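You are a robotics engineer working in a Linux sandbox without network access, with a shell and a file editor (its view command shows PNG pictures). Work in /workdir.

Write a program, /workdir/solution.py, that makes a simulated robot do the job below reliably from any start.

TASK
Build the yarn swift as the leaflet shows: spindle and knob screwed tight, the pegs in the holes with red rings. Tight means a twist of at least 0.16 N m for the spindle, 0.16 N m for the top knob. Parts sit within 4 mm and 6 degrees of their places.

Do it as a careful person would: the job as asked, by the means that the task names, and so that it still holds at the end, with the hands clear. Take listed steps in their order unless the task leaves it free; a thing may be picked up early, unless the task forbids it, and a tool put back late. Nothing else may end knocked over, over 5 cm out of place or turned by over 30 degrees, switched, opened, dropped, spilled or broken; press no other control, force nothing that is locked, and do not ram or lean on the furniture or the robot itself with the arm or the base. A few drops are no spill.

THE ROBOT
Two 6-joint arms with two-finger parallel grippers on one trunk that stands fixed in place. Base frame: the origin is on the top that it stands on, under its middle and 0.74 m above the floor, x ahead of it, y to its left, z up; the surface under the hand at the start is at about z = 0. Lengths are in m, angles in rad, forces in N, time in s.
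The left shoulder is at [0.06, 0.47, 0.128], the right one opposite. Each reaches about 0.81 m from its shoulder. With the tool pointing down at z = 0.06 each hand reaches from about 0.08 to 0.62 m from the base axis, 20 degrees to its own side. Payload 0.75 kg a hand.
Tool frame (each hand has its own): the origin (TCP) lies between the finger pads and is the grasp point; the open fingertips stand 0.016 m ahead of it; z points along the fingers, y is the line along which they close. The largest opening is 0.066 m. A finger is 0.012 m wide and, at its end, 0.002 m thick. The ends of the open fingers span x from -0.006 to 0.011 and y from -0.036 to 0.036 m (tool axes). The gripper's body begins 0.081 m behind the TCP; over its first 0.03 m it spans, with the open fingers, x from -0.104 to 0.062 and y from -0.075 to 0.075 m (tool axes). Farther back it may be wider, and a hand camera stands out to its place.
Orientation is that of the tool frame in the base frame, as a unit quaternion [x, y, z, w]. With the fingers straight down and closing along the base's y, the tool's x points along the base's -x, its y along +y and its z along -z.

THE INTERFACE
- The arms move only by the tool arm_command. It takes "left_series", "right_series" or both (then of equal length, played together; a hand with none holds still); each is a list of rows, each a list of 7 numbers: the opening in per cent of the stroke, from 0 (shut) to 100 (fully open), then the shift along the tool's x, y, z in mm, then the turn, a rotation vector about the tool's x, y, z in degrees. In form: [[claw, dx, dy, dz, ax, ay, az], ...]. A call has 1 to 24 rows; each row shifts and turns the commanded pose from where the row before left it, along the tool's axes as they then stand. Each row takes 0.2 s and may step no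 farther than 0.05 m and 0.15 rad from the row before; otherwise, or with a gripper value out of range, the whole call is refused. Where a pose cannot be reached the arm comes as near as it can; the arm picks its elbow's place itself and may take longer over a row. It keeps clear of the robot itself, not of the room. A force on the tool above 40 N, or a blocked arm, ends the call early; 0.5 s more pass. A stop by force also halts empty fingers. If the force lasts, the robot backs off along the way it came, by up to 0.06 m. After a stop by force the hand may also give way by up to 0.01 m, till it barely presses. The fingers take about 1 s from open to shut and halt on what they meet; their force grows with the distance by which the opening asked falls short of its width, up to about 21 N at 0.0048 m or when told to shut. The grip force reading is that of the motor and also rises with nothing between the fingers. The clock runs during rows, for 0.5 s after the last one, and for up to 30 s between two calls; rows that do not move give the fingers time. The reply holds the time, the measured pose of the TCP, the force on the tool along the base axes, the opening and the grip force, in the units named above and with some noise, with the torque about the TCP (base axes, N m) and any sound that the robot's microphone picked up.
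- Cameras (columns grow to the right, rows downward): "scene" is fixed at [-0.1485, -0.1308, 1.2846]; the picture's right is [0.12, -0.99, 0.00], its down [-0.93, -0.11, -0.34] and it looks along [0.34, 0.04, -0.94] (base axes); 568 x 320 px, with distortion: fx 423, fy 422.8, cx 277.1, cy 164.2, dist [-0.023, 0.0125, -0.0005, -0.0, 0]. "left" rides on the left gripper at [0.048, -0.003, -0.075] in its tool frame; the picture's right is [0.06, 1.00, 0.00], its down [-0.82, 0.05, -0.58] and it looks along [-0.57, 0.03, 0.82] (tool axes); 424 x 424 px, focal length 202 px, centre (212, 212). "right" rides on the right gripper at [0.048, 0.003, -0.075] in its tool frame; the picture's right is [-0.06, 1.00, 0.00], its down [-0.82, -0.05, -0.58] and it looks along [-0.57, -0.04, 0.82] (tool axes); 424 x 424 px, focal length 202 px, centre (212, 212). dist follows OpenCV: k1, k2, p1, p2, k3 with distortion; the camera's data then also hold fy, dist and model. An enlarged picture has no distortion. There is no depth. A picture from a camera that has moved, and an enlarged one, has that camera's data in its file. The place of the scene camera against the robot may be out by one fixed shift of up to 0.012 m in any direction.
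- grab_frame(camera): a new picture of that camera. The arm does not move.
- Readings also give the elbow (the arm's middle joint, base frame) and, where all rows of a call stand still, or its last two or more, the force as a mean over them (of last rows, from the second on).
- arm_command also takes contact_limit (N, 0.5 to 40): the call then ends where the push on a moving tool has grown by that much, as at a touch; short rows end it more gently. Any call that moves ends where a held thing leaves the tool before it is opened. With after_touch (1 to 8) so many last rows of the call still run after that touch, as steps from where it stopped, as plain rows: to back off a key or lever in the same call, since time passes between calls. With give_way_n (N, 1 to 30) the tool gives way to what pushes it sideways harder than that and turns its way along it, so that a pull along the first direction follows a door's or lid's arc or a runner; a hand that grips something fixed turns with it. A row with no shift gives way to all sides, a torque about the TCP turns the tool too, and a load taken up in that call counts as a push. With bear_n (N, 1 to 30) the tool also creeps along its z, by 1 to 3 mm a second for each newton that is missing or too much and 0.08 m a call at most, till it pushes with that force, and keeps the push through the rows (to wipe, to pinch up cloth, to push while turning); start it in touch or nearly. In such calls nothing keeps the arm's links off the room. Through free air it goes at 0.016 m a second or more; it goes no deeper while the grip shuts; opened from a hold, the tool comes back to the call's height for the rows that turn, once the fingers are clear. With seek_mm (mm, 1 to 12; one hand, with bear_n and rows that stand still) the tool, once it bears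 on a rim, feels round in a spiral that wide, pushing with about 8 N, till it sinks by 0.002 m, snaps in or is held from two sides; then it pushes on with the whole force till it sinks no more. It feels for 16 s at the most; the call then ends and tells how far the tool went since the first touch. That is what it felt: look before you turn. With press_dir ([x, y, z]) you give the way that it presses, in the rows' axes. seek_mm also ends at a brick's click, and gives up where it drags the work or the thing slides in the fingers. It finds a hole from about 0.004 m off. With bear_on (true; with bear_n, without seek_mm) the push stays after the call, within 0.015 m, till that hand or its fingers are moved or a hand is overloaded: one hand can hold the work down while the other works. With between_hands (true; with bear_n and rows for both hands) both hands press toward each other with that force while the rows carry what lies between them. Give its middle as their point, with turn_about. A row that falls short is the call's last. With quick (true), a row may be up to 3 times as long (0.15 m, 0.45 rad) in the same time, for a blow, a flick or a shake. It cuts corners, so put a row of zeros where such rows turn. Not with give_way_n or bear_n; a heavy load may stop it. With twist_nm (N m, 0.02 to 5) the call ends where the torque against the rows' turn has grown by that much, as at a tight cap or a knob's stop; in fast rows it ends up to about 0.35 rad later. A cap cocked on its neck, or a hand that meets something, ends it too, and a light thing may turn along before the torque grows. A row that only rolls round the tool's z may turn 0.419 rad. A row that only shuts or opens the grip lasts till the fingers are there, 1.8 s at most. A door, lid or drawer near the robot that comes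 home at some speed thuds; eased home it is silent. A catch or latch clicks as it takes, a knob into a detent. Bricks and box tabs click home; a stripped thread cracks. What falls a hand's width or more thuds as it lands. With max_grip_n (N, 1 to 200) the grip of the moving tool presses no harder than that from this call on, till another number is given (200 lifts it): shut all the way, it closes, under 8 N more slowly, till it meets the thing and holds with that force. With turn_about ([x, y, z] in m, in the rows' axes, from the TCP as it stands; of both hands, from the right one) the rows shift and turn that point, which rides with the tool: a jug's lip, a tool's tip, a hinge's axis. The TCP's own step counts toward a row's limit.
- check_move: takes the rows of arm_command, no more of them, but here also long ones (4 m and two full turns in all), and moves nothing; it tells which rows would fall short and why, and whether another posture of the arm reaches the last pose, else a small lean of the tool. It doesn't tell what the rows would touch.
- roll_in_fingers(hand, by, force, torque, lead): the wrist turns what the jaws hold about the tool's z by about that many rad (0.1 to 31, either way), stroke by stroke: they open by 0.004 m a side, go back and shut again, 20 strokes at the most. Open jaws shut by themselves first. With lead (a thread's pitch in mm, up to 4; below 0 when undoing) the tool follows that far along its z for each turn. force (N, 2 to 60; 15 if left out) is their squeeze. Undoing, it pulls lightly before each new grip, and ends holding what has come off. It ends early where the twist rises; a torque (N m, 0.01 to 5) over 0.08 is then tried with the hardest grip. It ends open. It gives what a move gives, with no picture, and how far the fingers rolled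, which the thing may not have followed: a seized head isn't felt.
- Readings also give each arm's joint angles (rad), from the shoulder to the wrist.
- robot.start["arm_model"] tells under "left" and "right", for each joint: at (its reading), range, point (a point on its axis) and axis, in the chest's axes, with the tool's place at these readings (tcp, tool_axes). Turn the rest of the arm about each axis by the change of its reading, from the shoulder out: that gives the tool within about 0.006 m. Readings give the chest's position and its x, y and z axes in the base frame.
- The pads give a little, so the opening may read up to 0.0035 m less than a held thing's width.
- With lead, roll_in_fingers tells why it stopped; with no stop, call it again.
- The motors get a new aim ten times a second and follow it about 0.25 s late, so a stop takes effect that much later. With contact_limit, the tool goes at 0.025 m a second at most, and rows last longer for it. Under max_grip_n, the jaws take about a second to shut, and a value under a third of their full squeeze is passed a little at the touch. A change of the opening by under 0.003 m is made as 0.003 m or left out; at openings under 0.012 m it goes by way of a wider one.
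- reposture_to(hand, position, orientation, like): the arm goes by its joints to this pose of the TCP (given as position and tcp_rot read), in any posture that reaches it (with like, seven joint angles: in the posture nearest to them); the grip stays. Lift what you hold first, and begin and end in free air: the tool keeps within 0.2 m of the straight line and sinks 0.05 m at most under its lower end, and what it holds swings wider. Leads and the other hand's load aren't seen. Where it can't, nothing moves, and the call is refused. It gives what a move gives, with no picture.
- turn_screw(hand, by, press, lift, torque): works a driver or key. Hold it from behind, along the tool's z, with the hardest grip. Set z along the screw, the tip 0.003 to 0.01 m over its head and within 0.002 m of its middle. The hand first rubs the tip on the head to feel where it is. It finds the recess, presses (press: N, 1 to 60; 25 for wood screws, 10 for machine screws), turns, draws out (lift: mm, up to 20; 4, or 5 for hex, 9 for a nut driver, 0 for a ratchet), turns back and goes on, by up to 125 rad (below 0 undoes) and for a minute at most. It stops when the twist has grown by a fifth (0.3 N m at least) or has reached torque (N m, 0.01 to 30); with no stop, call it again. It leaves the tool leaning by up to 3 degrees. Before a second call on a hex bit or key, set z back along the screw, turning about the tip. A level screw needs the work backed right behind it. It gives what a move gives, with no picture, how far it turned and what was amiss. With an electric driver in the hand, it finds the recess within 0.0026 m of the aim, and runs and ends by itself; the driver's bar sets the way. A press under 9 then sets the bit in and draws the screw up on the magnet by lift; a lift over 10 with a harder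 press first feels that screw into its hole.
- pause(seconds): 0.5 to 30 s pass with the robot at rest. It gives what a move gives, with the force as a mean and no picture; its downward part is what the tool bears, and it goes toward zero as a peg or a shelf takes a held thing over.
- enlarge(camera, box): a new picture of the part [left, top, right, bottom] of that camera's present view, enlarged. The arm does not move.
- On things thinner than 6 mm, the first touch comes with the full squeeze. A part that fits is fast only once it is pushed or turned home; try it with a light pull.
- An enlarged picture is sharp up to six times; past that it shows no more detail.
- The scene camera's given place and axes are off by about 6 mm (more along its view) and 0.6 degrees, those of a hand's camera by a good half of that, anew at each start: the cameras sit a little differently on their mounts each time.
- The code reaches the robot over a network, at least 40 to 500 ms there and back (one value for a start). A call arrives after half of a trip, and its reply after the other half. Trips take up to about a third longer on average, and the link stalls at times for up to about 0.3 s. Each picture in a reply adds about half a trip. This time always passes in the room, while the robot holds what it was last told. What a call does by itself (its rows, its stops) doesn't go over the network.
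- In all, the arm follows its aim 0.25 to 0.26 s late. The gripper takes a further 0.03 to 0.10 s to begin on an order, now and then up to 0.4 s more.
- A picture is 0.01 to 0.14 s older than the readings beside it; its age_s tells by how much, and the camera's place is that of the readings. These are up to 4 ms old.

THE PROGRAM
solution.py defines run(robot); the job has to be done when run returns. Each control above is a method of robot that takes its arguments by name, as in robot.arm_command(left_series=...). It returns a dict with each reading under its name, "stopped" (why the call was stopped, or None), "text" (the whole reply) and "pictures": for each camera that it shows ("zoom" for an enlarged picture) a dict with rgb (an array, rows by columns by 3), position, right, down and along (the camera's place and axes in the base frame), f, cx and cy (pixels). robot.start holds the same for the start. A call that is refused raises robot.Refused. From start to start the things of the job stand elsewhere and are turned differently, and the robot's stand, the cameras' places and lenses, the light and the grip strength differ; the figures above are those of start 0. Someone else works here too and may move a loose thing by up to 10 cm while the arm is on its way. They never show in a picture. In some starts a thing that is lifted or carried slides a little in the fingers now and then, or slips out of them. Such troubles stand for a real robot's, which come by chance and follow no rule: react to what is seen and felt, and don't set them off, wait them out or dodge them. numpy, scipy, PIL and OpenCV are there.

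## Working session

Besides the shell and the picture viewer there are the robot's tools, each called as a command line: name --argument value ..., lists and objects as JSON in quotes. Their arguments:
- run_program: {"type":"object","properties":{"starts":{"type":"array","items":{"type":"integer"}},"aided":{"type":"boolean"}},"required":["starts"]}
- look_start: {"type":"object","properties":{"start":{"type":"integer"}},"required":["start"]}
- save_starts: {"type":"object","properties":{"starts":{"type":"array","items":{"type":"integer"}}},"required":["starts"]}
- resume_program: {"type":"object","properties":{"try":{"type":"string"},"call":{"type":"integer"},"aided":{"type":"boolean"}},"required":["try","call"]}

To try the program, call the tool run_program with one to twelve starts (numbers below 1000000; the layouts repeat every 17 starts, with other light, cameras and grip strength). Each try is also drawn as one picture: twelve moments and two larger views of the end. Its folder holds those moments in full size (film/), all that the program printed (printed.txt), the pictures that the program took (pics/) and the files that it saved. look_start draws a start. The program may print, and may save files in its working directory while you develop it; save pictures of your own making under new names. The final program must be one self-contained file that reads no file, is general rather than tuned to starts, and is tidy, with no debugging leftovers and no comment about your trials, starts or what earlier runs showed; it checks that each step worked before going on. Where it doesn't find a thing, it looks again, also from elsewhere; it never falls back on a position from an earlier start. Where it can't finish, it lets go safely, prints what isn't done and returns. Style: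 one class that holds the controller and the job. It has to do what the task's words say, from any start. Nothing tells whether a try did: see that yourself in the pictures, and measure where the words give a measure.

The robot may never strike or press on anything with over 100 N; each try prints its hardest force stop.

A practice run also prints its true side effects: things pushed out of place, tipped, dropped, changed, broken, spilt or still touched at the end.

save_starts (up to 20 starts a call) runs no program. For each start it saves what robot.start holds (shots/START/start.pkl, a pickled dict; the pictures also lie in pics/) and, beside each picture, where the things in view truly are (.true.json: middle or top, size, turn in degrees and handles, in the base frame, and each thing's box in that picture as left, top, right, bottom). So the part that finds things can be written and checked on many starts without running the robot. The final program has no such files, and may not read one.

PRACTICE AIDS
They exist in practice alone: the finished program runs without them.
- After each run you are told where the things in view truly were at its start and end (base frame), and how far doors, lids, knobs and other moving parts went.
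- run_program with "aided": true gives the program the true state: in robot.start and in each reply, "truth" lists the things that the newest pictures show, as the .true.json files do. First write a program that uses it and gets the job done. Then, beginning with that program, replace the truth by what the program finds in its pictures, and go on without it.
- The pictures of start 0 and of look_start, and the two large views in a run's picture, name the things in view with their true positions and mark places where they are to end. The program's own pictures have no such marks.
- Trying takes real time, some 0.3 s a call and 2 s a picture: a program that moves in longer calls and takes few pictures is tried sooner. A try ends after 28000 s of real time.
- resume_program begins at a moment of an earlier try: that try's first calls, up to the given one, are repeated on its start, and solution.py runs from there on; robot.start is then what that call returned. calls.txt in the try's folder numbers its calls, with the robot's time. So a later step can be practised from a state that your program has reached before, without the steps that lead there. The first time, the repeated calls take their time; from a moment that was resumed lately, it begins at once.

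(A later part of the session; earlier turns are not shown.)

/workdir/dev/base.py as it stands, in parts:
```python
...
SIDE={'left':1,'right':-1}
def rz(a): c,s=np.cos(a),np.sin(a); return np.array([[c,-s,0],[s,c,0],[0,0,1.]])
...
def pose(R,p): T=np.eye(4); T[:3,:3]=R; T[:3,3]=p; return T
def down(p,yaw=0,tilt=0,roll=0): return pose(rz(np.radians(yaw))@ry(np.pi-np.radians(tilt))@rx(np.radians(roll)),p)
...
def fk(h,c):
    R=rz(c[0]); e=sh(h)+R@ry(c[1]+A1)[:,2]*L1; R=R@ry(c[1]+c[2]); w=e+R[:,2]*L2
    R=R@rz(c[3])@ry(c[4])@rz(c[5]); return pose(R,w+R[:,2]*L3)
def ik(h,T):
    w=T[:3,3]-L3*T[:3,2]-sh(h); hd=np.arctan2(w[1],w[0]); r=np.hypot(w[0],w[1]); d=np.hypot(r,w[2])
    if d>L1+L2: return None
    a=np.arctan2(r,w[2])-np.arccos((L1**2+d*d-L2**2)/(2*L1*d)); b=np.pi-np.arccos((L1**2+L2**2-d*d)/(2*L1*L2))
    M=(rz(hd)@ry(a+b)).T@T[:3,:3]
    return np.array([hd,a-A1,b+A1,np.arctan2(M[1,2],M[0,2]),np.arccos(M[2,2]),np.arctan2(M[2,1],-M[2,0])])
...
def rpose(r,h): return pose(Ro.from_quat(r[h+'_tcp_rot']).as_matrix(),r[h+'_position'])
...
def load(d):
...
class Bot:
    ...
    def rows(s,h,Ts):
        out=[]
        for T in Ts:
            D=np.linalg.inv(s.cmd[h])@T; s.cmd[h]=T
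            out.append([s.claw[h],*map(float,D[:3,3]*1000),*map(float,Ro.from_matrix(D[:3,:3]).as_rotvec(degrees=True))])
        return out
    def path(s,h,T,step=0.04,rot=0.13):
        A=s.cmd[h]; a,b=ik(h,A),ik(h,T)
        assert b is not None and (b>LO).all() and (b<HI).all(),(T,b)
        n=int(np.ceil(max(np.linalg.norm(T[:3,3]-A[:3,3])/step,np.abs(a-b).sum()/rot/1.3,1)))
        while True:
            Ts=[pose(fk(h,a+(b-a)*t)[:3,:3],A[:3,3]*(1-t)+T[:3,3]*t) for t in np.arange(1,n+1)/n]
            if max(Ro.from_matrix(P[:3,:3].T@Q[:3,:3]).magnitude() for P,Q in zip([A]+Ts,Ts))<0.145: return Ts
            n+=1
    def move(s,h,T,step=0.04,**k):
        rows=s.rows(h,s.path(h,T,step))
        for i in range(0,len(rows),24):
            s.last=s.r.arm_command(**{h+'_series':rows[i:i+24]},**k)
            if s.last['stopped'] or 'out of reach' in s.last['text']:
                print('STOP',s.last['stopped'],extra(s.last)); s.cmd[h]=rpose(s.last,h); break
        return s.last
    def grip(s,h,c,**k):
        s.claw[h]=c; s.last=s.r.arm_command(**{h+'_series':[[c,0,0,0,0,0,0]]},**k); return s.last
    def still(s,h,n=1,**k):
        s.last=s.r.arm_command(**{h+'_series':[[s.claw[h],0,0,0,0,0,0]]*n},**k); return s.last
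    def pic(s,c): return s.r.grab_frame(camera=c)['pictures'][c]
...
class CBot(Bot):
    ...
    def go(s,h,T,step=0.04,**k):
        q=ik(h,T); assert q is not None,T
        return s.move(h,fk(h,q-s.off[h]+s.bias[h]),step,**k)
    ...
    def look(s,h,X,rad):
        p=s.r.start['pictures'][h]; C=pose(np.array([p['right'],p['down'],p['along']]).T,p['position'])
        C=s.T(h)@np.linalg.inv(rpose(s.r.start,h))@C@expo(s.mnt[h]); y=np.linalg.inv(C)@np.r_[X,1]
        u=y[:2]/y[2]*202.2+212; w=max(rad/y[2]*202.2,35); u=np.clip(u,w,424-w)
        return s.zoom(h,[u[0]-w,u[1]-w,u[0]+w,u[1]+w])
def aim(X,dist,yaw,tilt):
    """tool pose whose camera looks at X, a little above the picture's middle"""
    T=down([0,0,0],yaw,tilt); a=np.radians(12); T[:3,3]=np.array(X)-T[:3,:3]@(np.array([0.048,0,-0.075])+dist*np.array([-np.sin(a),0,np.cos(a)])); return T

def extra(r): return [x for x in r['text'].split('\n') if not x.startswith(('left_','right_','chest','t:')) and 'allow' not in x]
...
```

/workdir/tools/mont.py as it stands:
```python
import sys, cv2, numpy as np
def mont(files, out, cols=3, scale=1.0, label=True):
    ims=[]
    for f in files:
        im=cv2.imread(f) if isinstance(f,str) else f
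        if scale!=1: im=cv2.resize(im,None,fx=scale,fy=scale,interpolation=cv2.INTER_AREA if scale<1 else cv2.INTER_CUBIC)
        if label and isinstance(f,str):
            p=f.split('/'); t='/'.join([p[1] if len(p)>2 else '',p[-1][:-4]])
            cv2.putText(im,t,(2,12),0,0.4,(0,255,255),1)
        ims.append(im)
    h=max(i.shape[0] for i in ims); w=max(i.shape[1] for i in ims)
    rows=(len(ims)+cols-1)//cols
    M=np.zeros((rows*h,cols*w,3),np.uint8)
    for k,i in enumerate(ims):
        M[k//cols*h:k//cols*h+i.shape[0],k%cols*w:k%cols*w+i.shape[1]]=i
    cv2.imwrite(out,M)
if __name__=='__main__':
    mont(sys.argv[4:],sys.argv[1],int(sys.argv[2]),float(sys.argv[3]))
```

View /workdir/view/a.png

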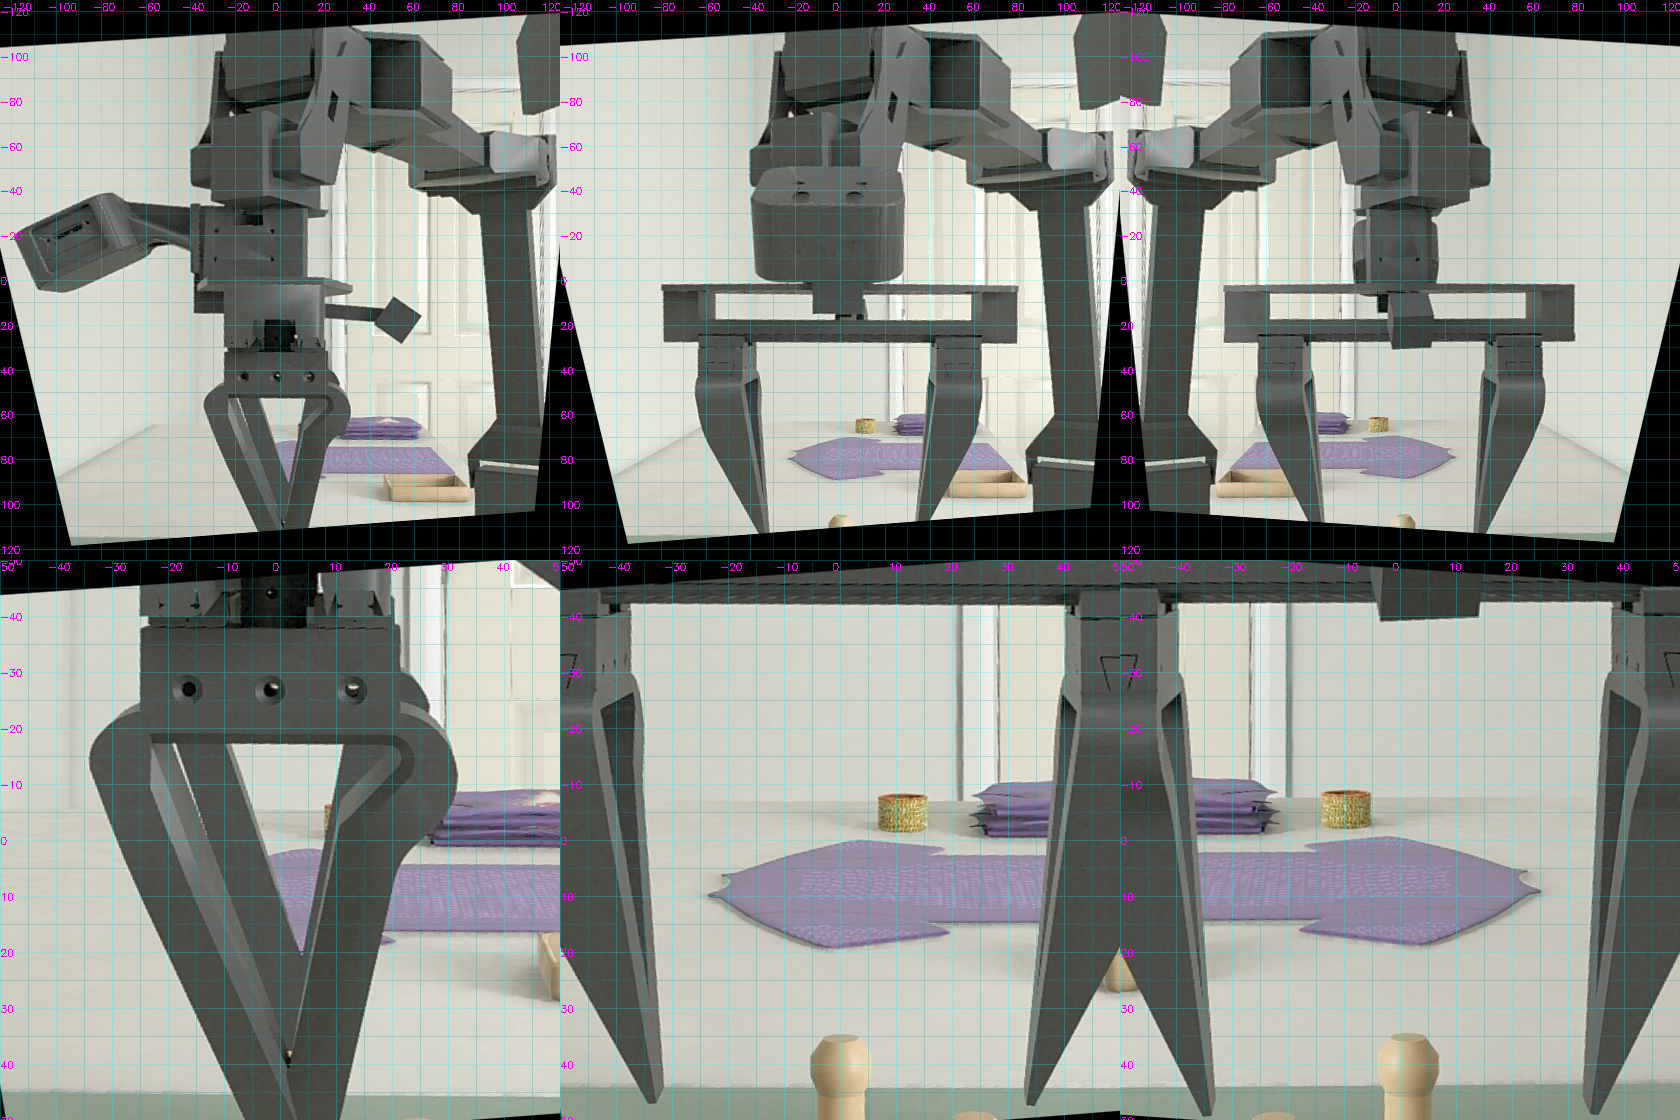

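```bash
cd /workdir; cat > solution.py <<'EOF'
import sys; sys.path.insert(0,'/workdir/dev')
from base import *
def run(robot):
    b=CBot(robot); rec=[]
    b.move('left',down([0.3,0.15,0.2],0)); b.move('right',down([0.24,-0.15,0.15],0))
    q={h:ik(h,b.cmd[h]) for h in SIDE}
    def step(d,tag,n=1):
        k={}
        for h in SIDE:
            k[h+'_series']=b.rows(h,[fk(h,q[h]+d[h]*(i+1)/n) for i in range(n)]); q[h]=q[h]+d[h]
        b.last=b.r.arm_command(**k); rec.append((tag,{h:(q[h].copy(),rpose(b.last,h),b.last[h+'_force']) for h in SIDE},b.last['t']))
    E=np.eye(6)
    for jl,jr in [(0,2),(1,0),(4,1)]:
        d={'left':E[jl],'right':E[jr]}
        step({h:d[h]*0.04 for h in d},(jl,jr))
        for i in range(4): step({h:d[h]*0 for h in d},(jl,jr))
        for i in range(20): step({h:d[h]*0.001 for h in d},(jl,jr))
        for i in range(35): step({h:-d[h]*0.001 for h in d},(jl,jr))
        for i in range(6):
            step({h:d[h]*0.03 for h in d},(jl,jr)); step({h:-d[h]*0.03 for h in d},(jl,jr))
    pickle.dump(rec,open('rec.pkl','wb'))
EOF
```

```text
(no output)
```

run_program --starts '[0,17]'

```text
start 0: the program ran to its end; ended at 248 s after 218 calls; force stops 0; side effects: none; picture: runs/008_start0/film.png
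truly, at the start (base frame, m): swift foot middle [0.237, -0.147, 0.017], turned 88.0 degrees; thick washer middle [0.53, 0.14, 0.004], turned -84.0 degrees; pale arm middle [0.417, -0.111, 0.021], turned -86.0 degrees; dark arm middle [0.481, -0.106, 0.021], turned -86.0 degrees; yarn peg middle [0.304, 0.094, 0.061], turned 70.0 degrees; yarn peg middle [0.27, 0.0, 0.061], turned 70.0 degrees; yarn peg middle [0.244, -0.303, 0.061], turned 115.0 degrees; yarn peg middle [0.287, -0.394, 0.061], turned 115.0 degrees; spindle middle [0.253, 0.215, 0.015], turned -112.0 degrees; top knob middle [0.389, -0.392, 0.012], turned -100.0 degrees; spindle rack middle [0.287, 0.047, 0.012], turned -110.0 degrees; arm rest middle [0.449, -0.108, 0.006], turned -86.0 degrees; peg holder middle [0.266, -0.349, 0.012], turned -65.0 degrees; leaflet middle [0.638, -0.136, 0.133], turned -87.0 degrees
truly, at the end (base frame, m): swift foot middle [0.237, -0.147, 0.017], turned 88.0 degrees; thick washer middle [0.53, 0.14, 0.004], turned -84.0 degrees; pale arm middle [0.417, -0.111, 0.021], turned -86.0 degrees; dark arm middle [0.481, -0.106, 0.021], turned -86.0 degrees; yarn peg middle [0.304, 0.094, 0.061], turned 70.0 degrees; yarn peg middle [0.27, 0.0, 0.061], turned 70.0 degrees; yarn peg middle [0.244, -0.303, 0.061], turned 115.0 degrees; yarn peg middle [0.287, -0.394, 0.061], turned 115.0 degrees; spindle middle [0.253, 0.215, 0.015], turned -112.0 degrees; top knob middle [0.389, -0.392, 0.012], turned -100.0 degrees; spindle rack middle [0.287, 0.047, 0.012], turned -110.0 degrees; peg holder middle [0.266, -0.349, 0.012], turned -65.0 degrees; arm rest middle [0.449, -0.108, 0.006], turned -86.0 degrees; eye white middle [0.298, 0.429, 0.006], turned -90.0 degrees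; lid frame middle [0.413, 0.455, 0.015], turned -90.0 degrees; frame rest middle [0.413, 0.455, 0.005], turned -90.0 degrees

start 17: the program ran to its end; ended at 199 s after 218 calls; force stops 0; side effects: none; picture: runs/008_start17/film.png
truly, at the start (base frame, m): swift foot middle [0.237, -0.147, 0.017], turned 88.0 degrees; thick washer middle [0.53, 0.14, 0.004], turned -84.0 degrees; pale arm middle [0.417, -0.111, 0.021], turned -86.0 degrees; dark arm middle [0.481, -0.106, 0.021], turned -86.0 degrees; yarn peg middle [0.304, 0.094, 0.061], turned 70.0 degrees; yarn peg middle [0.27, 0.0, 0.061], turned 70.0 degrees; yarn peg middle [0.244, -0.303, 0.061], turned 115.0 degrees; yarn peg middle [0.287, -0.394, 0.061], turned 115.0 degrees; spindle middle [0.253, 0.215, 0.015], turned -112.0 degrees; top knob middle [0.389, -0.392, 0.012], turned -100.0 degrees; spindle rack middle [0.287, 0.047, 0.012], turned -110.0 degrees; peg holder middle [0.266, -0.349, 0.012], turned -65.0 degrees; arm rest middle [0.449, -0.108, 0.006], turned -86.0 degrees; leaflet middle [0.638, -0.136, 0.133], turned -87.0 degrees
truly, at the end (base frame, m): swift foot middle [0.237, -0.147, 0.017], turned 88.0 degrees; thick washer middle [0.53, 0.14, 0.004], turned -84.0 degrees; pale arm middle [0.417, -0.111, 0.021], turned -86.0 degrees; dark arm middle [0.481, -0.106, 0.021], turned -86.0 degrees; yarn peg middle [0.304, 0.094, 0.061], turned 70.0 degrees; yarn peg middle [0.27, 0.0, 0.061], turned 70.0 degrees; yarn peg middle [0.244, -0.303, 0.061], turned 115.0 degrees; yarn peg middle [0.287, -0.394, 0.061], turned 115.0 degrees; spindle middle [0.253, 0.215, 0.015], turned -112.0 degrees; top knob middle [0.389, -0.392, 0.012], turned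 -100.0 degrees; spindle rack middle [0.287, 0.047, 0.012], turned -110.0 degrees; peg holder middle [0.266, -0.349, 0.012], turned -65.0 degrees; arm rest middle [0.449, -0.108, 0.006], turned -86.0 degrees; eye white middle [0.298, 0.429, 0.006], turned -90.0 degrees; lid frame middle [0.413, 0.455, 0.015], turned -90.0 degrees; frame rest middle [0.413, 0.455, 0.005], turned -90.0 degrees
```

```bash
cd /workdir; cat > tools/plot.py <<'EOF'
import numpy as np, cv2
def plot(series,w=560,h=300,title=''):
    im=np.full((h,w,3),255,np.uint8); cols=[(200,0,0),(0,0,220),(0,150,0),(0,0,0),(200,0,200),(0,160,200)]
    S=[s if isinstance(s,tuple) else (np.arange(len(s)),s) for s in series]
    xs=np.concatenate([s[0] for s in S]); ys=np.concatenate([s[1] for s in S]); x0,x1,y0,y1=xs.min(),xs.max(),ys.min(),ys.max()+1e-9
    f=lambda x,y:(int(40+(x-x0)/(x1-x0)*(w-50)),int(h-20-(y-y0)/(y1-y0)*(h-40)))
    for y in np.linspace(y0,y1,6): cv2.line(im,f(x0,y),f(x1,y),(220,220,220)); cv2.putText(im,'%.3g'%y,(0,f(x0,y)[1]),0,.35,0)
    for x in np.linspace(x0,x1,6): cv2.putText(im,'%.3g'%x,(f(x,y0)[0]-10,h-5),0,.35,0)
    for (x,y),c in zip(S,cols):
        P=[f(a,b) for a,b in zip(x,y)]; cv2.polylines(im,[np.array(P)],False,c)
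        for p in P: cv2.circle(im,p,2,c,-1)
    cv2.putText(im,title,(50,12),0,.45,0); return im
EOF
python3 - $(ls -dt runs/* | head -2) <<'EOF'
import sys; sys.path.insert(0,'/workdir/dev')
from ortho import *
from plot import plot
ims=[]
for d in sys.argv[1:]:
    rec=pickle.load(open(d+'/rec.pkl','rb'))
    for k,h in enumerate(SIDE):
        for tag in [(0,2),(1,0),(4,1)]:
            R=[r[1][h] for r in rec if r[0]==tag]; j=tag[k]; q0=R[0][0]; J=(fk(h,q0+1e-4*np.eye(6)[j])-fk(h,q0))[:3,3]/1e-4
            c=np.array([r[0][j]-q0[j] for r in R])*1000; m=np.array([(r[1]-fk(h,q0))[:3,3]@J/(J@J) for r in R])*1000; F=np.array([np.dot(r[2],J) for r in R])
            ims.append(plot([c,m,m-c,F*10],title=f'{d} {h} j{j} lever {np.linalg.norm(J):.2f}'))
mont(ims,'view/a.png',3)
EOF
```

```text
(no output)
```

View /workdir/view/a.png

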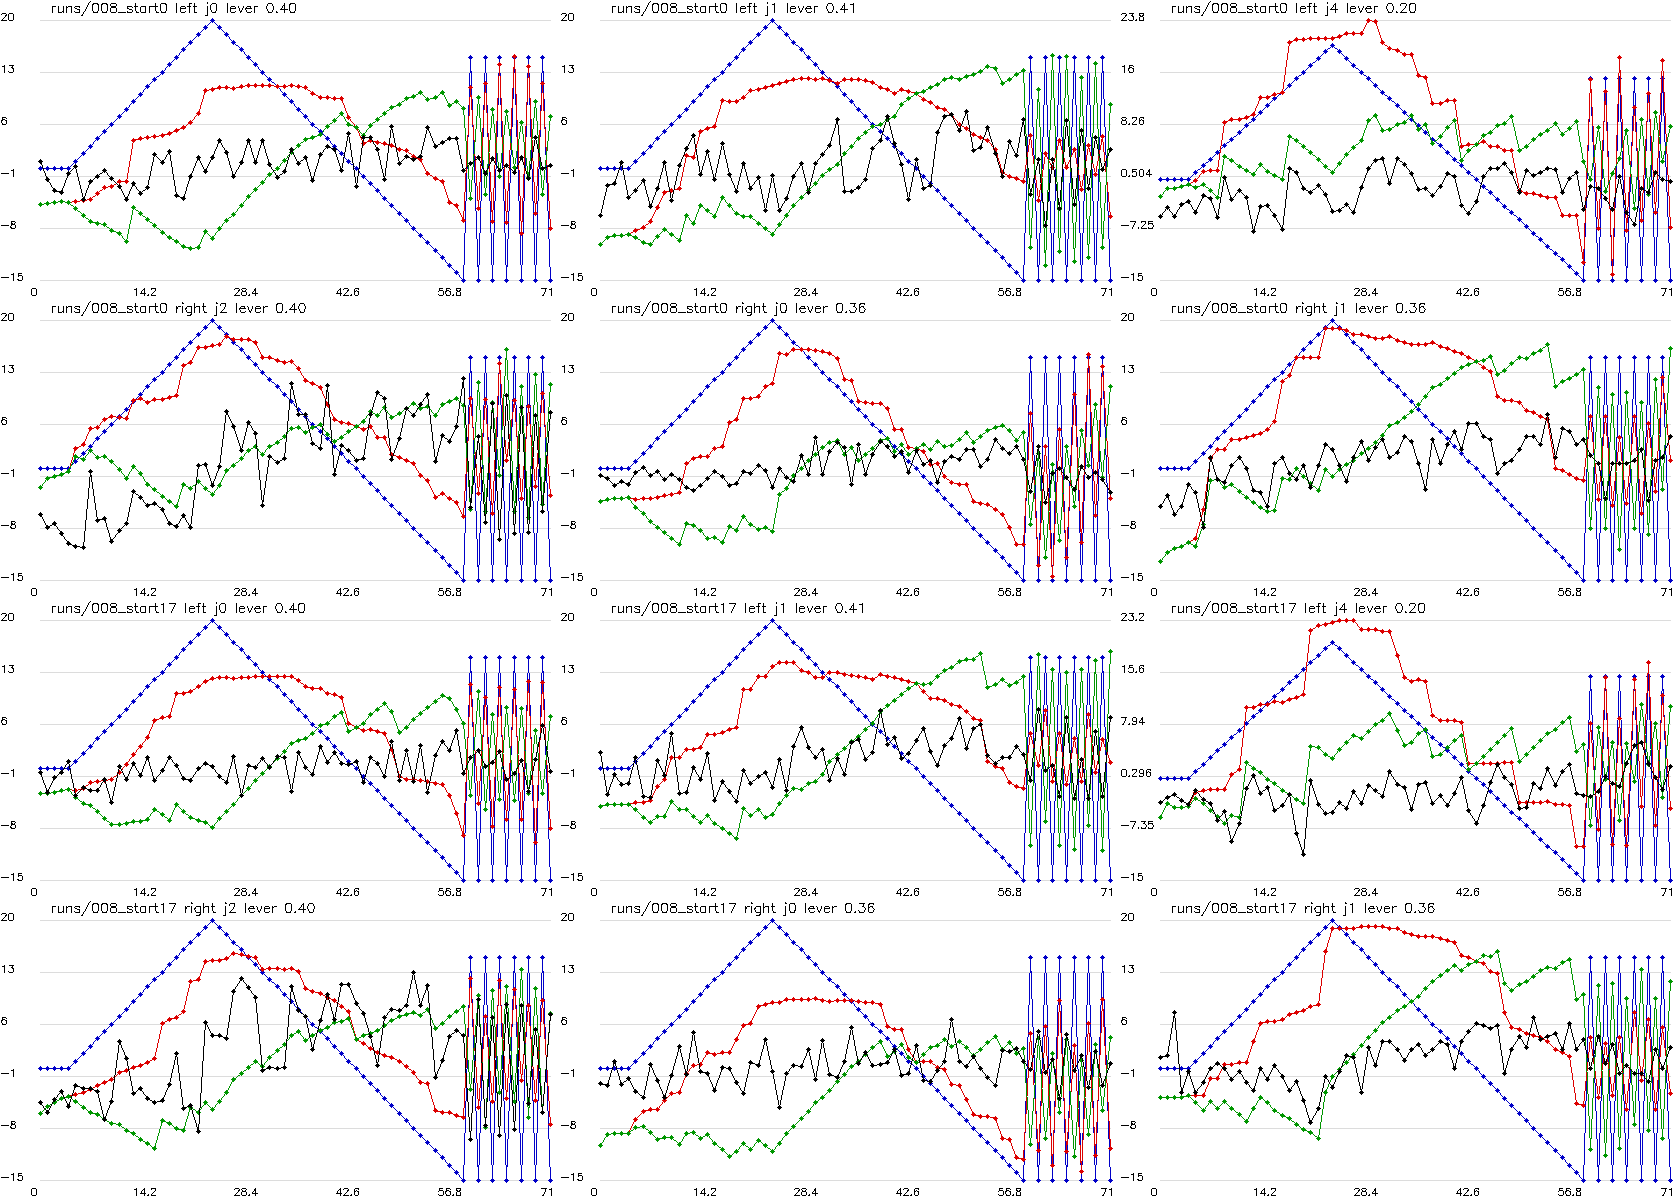

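```bash
cd /workdir; cat >> dev/base.py <<'EOF'

DEAD=np.array([7,10,6,6,5,6])*1e-3
def servo(s,h,T,tol=0.0004,tip=(0,0,0),axis=None,n=14,out=None):
    q=ik(h,T); axis=T[:3,2] if axis is None else axis; tip=np.r_[tip,1]; push=np.zeros(6); sg0=np.zeros(6); hist=[]
    for i in range(n):
        M=s.T(h); d=(T@tip-M@tip)[:3]; lat=d-axis*(d@axis); ang=Ro.from_matrix(M[:3,:3].T@T[:3,:3]).magnitude(); hist.append(round(np.linalg.norm(lat)*1000,1))
        done=np.linalg.norm(lat)<tol and abs(d@axis)<0.0015 and ang<0.02
        qm=s.q(h); e=q-qm
        if not done and ang<0.02 and abs(d@axis)<0.0015:
            J=np.array([((fk(h,qm+1e-4*u)-fk(h,qm))@tip)[:3]/1e-4 for u in np.eye(6)]).T
            best=None
            for js in [(0,),(1,),(2,),(4,),(3,),(0,1),(0,2),(0,4),(3,4),(3,1),(3,2),(0,1,2)]:
                js=list(js); W=np.eye(3)-0.75*np.outer(axis,axis); x=np.linalg.lstsq(W@J[:,js],W@d,rcond=None)[0]
                cost=np.linalg.norm(W@(d-J[:,js]@x))+0.00012*len(js)+0.03*np.abs(x-e[js]).sum()
                if best is None or cost<best[0]: best=(cost,js,x)
            e=np.zeros(6); e[best[1]]=best[2]
        sg=np.where(np.abs(e)>0.0007,np.sign(e),0)*(not done)
        push=np.where(sg==sg0,push+0.0015,0.65*DEAD); sg0=sg
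        s.last=s.r.arm_command(**{h+'_series':s.rows(h,[fk(h,qm+e*(sg!=0)+sg*push-s.off[h]+s.bias[h])])})
        if done: break
    if out: print('servo',hist,((s.T(h)@tip-T@tip)[:3]*1000).round(1),file=out)
CBot.servo=servo
EOF
cat > solution.py <<'EOF'
import sys; sys.path.insert(0,'/workdir/dev')
from base import *
def run(robot):
    b=CBot(robot); out=open('out.txt','w',1); np.set_printoptions(precision=2,suppress=True)
    def st(tag,h): print(tag,b.T(h)[:3,3]*1000,b.last[h+'_finger_gap'],b.last[h+'_gripper_force'],b.last[h+'_force'],b.last[h+'_ft_torque'],b.last['stopped'],extra(b.last),file=out)
    tr=lambda x,y,z:pose(np.eye(3),[x,y,z])
    s=rz(np.radians(-22)); col=np.array([0.253,0.215,0.0145])+s[:,1]*0.0135+s[:,0]*0.0057
    T=down(col+[0,0,0.005],-112)@tr(-0.001,0,0)
    b.go('left',tr(0,0,0.16)@T); b.grip('left',75); b.go('left',tr(0,0,0.03)@T); b.servo('left',tr(0,0,0.02)@T,0.0008,out=out); b.pic('left')
    b.go('left',T,0.006); b.servo('left',T,0.001,out=out); st('at','left'); b.pic('left')
    b.grip('left',0); st('shut','left'); b.pic('left')
    G=np.linalg.inv(b.T('left'))@pose(np.array([s[:,0],[0,0,1],-s[:,1]]).T,col+s[:,1]*0.02)   # spindle frame: origin at stub end, z to the tip
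    print(G,file=out)
    b.go('left',tr(0,0,0.17)@T,0.02); st('up','left'); b.look('left',b.T('left')[:3,3],0.045)
    H=down([0.27,0.03,0.2],-90,45); b.go('left',H); b.servo('left',H,0.001,out=out)
    S=b.T('left')@G
    z=-S[:3,2]; x=np.array([-1.,0,0]); x-=z*(x@z); x/=np.linalg.norm(x)
    P=pose(np.array([x,np.cross(z,x),z]).T,(S@[0,0,0.051,1])[:3])@tr(-0.0025,0,0)
    b.go('right',P@tr(0,0,-0.06)); b.servo('right',P@tr(0,0,-0.06),0.001,out=out); b.look('right',(S@[0,0,0.035,1])[:3],0.045); b.pic('left')
    b.grip('right',50); b.go('right',P,0.01); b.servo('right',P,0.0006,out=out);  b.look('right',(S@[0,0,0.035,1])[:3],0.045)
    b.grip('right',0); st('take','right'); st('give','left'); b.look('right',(S@[0,0,0.035,1])[:3],0.045)
    b.grip('left',80); b.go('left',b.T('left')@tr(0,0,-0.05),0.02); st('has','right'); b.look('right',(S@[0,0,0.035,1])[:3],0.045); b.look('left',(S@[0,0,0.035,1])[:3],0.045)
    b.go('left',down([0.25,0.25,0.25],-30))
    F=np.array([0.2338,-0.1506,0.034]); T=down(F+[0,0,0.051],20)@tr(-0.0025,0,0)
    b.go('right',tr(0,0,0.1)@T); b.go('right',tr(0,0,0.025)@T); b.servo('right',tr(0,0,0.02)@T,0.0005,out=out); st('over','right')
    b.look('right',F+[0,0,0.025],0.04)
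    b.go('left',aim(F+[0,0,0.03],0.33,-90,50)); b.still('left',2); b.look('left',F+[0,0,0.04],0.05)
EOF
```

```text
(no output)
```

run_program --starts '[0]'

```text
start 0: the program ran to its end; ended at 128 s after 96 calls; force stops 0; side effects: swift spindle is still touched; picture: runs/009_start0/film.png
truly, at the start (base frame, m): swift foot middle [0.237, -0.147, 0.017], turned 88.0 degrees; thick washer middle [0.53, 0.14, 0.004], turned -84.0 degrees; pale arm middle [0.417, -0.111, 0.021], turned -86.0 degrees; dark arm middle [0.481, -0.106, 0.021], turned -86.0 degrees; yarn peg middle [0.304, 0.094, 0.061], turned 70.0 degrees; yarn peg middle [0.27, 0.0, 0.061], turned 70.0 degrees; yarn peg middle [0.244, -0.303, 0.061], turned 115.0 degrees; yarn peg middle [0.287, -0.394, 0.061], turned 115.0 degrees; spindle middle [0.253, 0.215, 0.015], turned -112.0 degrees; top knob middle [0.389, -0.392, 0.012], turned -100.0 degrees; spindle rack middle [0.287, 0.047, 0.012], turned -110.0 degrees; arm rest middle [0.449, -0.108, 0.006], turned -86.0 degrees; peg holder middle [0.266, -0.349, 0.012], turned -65.0 degrees; leaflet middle [0.638, -0.136, 0.133], turned -87.0 degrees
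truly, at the end (base frame, m): swift foot middle [0.237, -0.147, 0.017], turned 88.0 degrees; thick washer middle [0.53, 0.14, 0.004], turned -84.0 degrees; pale arm middle [0.417, -0.111, 0.021], turned -86.0 degrees; dark arm middle [0.481, -0.106, 0.021], turned -86.0 degrees; yarn peg middle [0.304, 0.094, 0.061], turned 70.0 degrees; yarn peg middle [0.27, 0.0, 0.061], turned 70.0 degrees; yarn peg middle [0.244, -0.303, 0.061], turned 115.0 degrees; yarn peg middle [0.287, -0.394, 0.061], turned 115.0 degrees; spindle middle [0.24, -0.147, 0.09], turned 110.0 degrees; top knob middle [0.389, -0.392, 0.012], turned -100.0 degrees; spindle rack middle [0.287, 0.047, 0.012], turned -110.0 degrees; peg holder middle [0.266, -0.349, 0.012], turned -65.0 degrees; arm rest middle [0.449, -0.108, 0.006], turned -86.0 degrees; leaflet middle [0.638, -0.136, 0.133], turned -87.0 degrees; eye white middle [0.298, 0.429, 0.006], turned -90.0 degrees
```

```bash
cd /workdir; d=$(ls -dt runs/* | head -1); cat $d/out.txt;  python3 tools/mont.py view/a.png 4 1 $(ls $d/pics/*.png | tail -n +4)
```

```text
servo [np.float64(4.4), np.float64(4.0), np.float64(1.8), np.float64(1.6), np.float64(0.9), np.float64(2.2), np.float64(1.3), np.float64(1.2), np.float64(1.3), np.float64(0.8), np.float64(0.7)] [ 0.1 -2.4 -0.6]
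servo [np.float64(4.3), np.float64(2.0), np.float64(1.0), np.float64(1.3), np.float64(1.7), np.float64(1.6), np.float64(1.7), np.float64(1.2), np.float64(0.6)] [-0.4 -1.8 -0. ]
at [262.56 222.67  19.49] 0.0501 0.1 [-0.4, -1.3, 0.1] [0.02, 0.01, 0.03] None []
shut [262.56 222.18  19.52] 0.0276 20.5 [-0.2, 0.7, 0.8] [0.04, -0.03, 0.0] None []
[[-0.01 -0.02 -1.    0.02]
 [ 1.    0.01 -0.01 -0.  ]
 [ 0.01 -1.    0.02  0.  ]
 [ 0.    0.    0.    1.  ]]
up [260.46 226.09 180.99] 0.0276 21.1 [-0.1, -0.4, -2.1] [-0.06, -0.02, -0.02] None []
servo [np.float64(5.8), np.float64(5.0), np.float64(5.2), np.float64(3.9), np.float64(1.9), np.float64(1.8), np.float64(0.8), np.float64(1.9), np.float64(1.4), np.float64(0.6)] [-0.5  0.2  0.6]
servo [np.float64(5.9), np.float64(2.6), np.float64(2.9), np.float64(2.9), np.float64(2.2), np.float64(2.6), np.float64(1.9), np.float64(1.4), np.float64(2.1), np.float64(3.4), np.float64(3.0), np.float64(4.3), np.float64(2.0), np.float64(0.7)] [ 1.3 -1.6 -1.2]
servo [np.float64(6.0), np.float64(4.6), np.float64(2.5), np.float64(1.9), np.float64(1.9), np.float64(1.8), np.float64(3.3), np.float64(2.3), np.float64(1.2), np.float64(1.1), np.float64(2.2), np.float64(1.4), np.float64(2.7), np.float64(3.0)] [-1.4  0.6 -2.2]
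take [268.13   9.37 216.98] 0.0087 20.9 [0.4, 3.7, 0.1] [0.18, 0.0, -0.03] None []
give [267.48  30.74 199.24] 0.0276 20.9 [0.3, -2.1, -1.1] [0.01, -0.01, 0.0] None []
has [270.19   7.59 215.69] 0.0087 21.1 [-0.1, 2.0, 0.3] [0.06, -0.03, -0.02] None []
servo [np.float64(1.5), np.float64(1.7), np.float64(1.8), np.float64(1.7), np.float64(0.8), np.float64(0.7), np.float64(0.3)] [ 1.9 -1.1  0.7]
over [ 238.02 -150.83  105.68] 0.0087 21.4 [0.6, -0.5, -0.2] [0.05, 0.0, 0.01] None []
```

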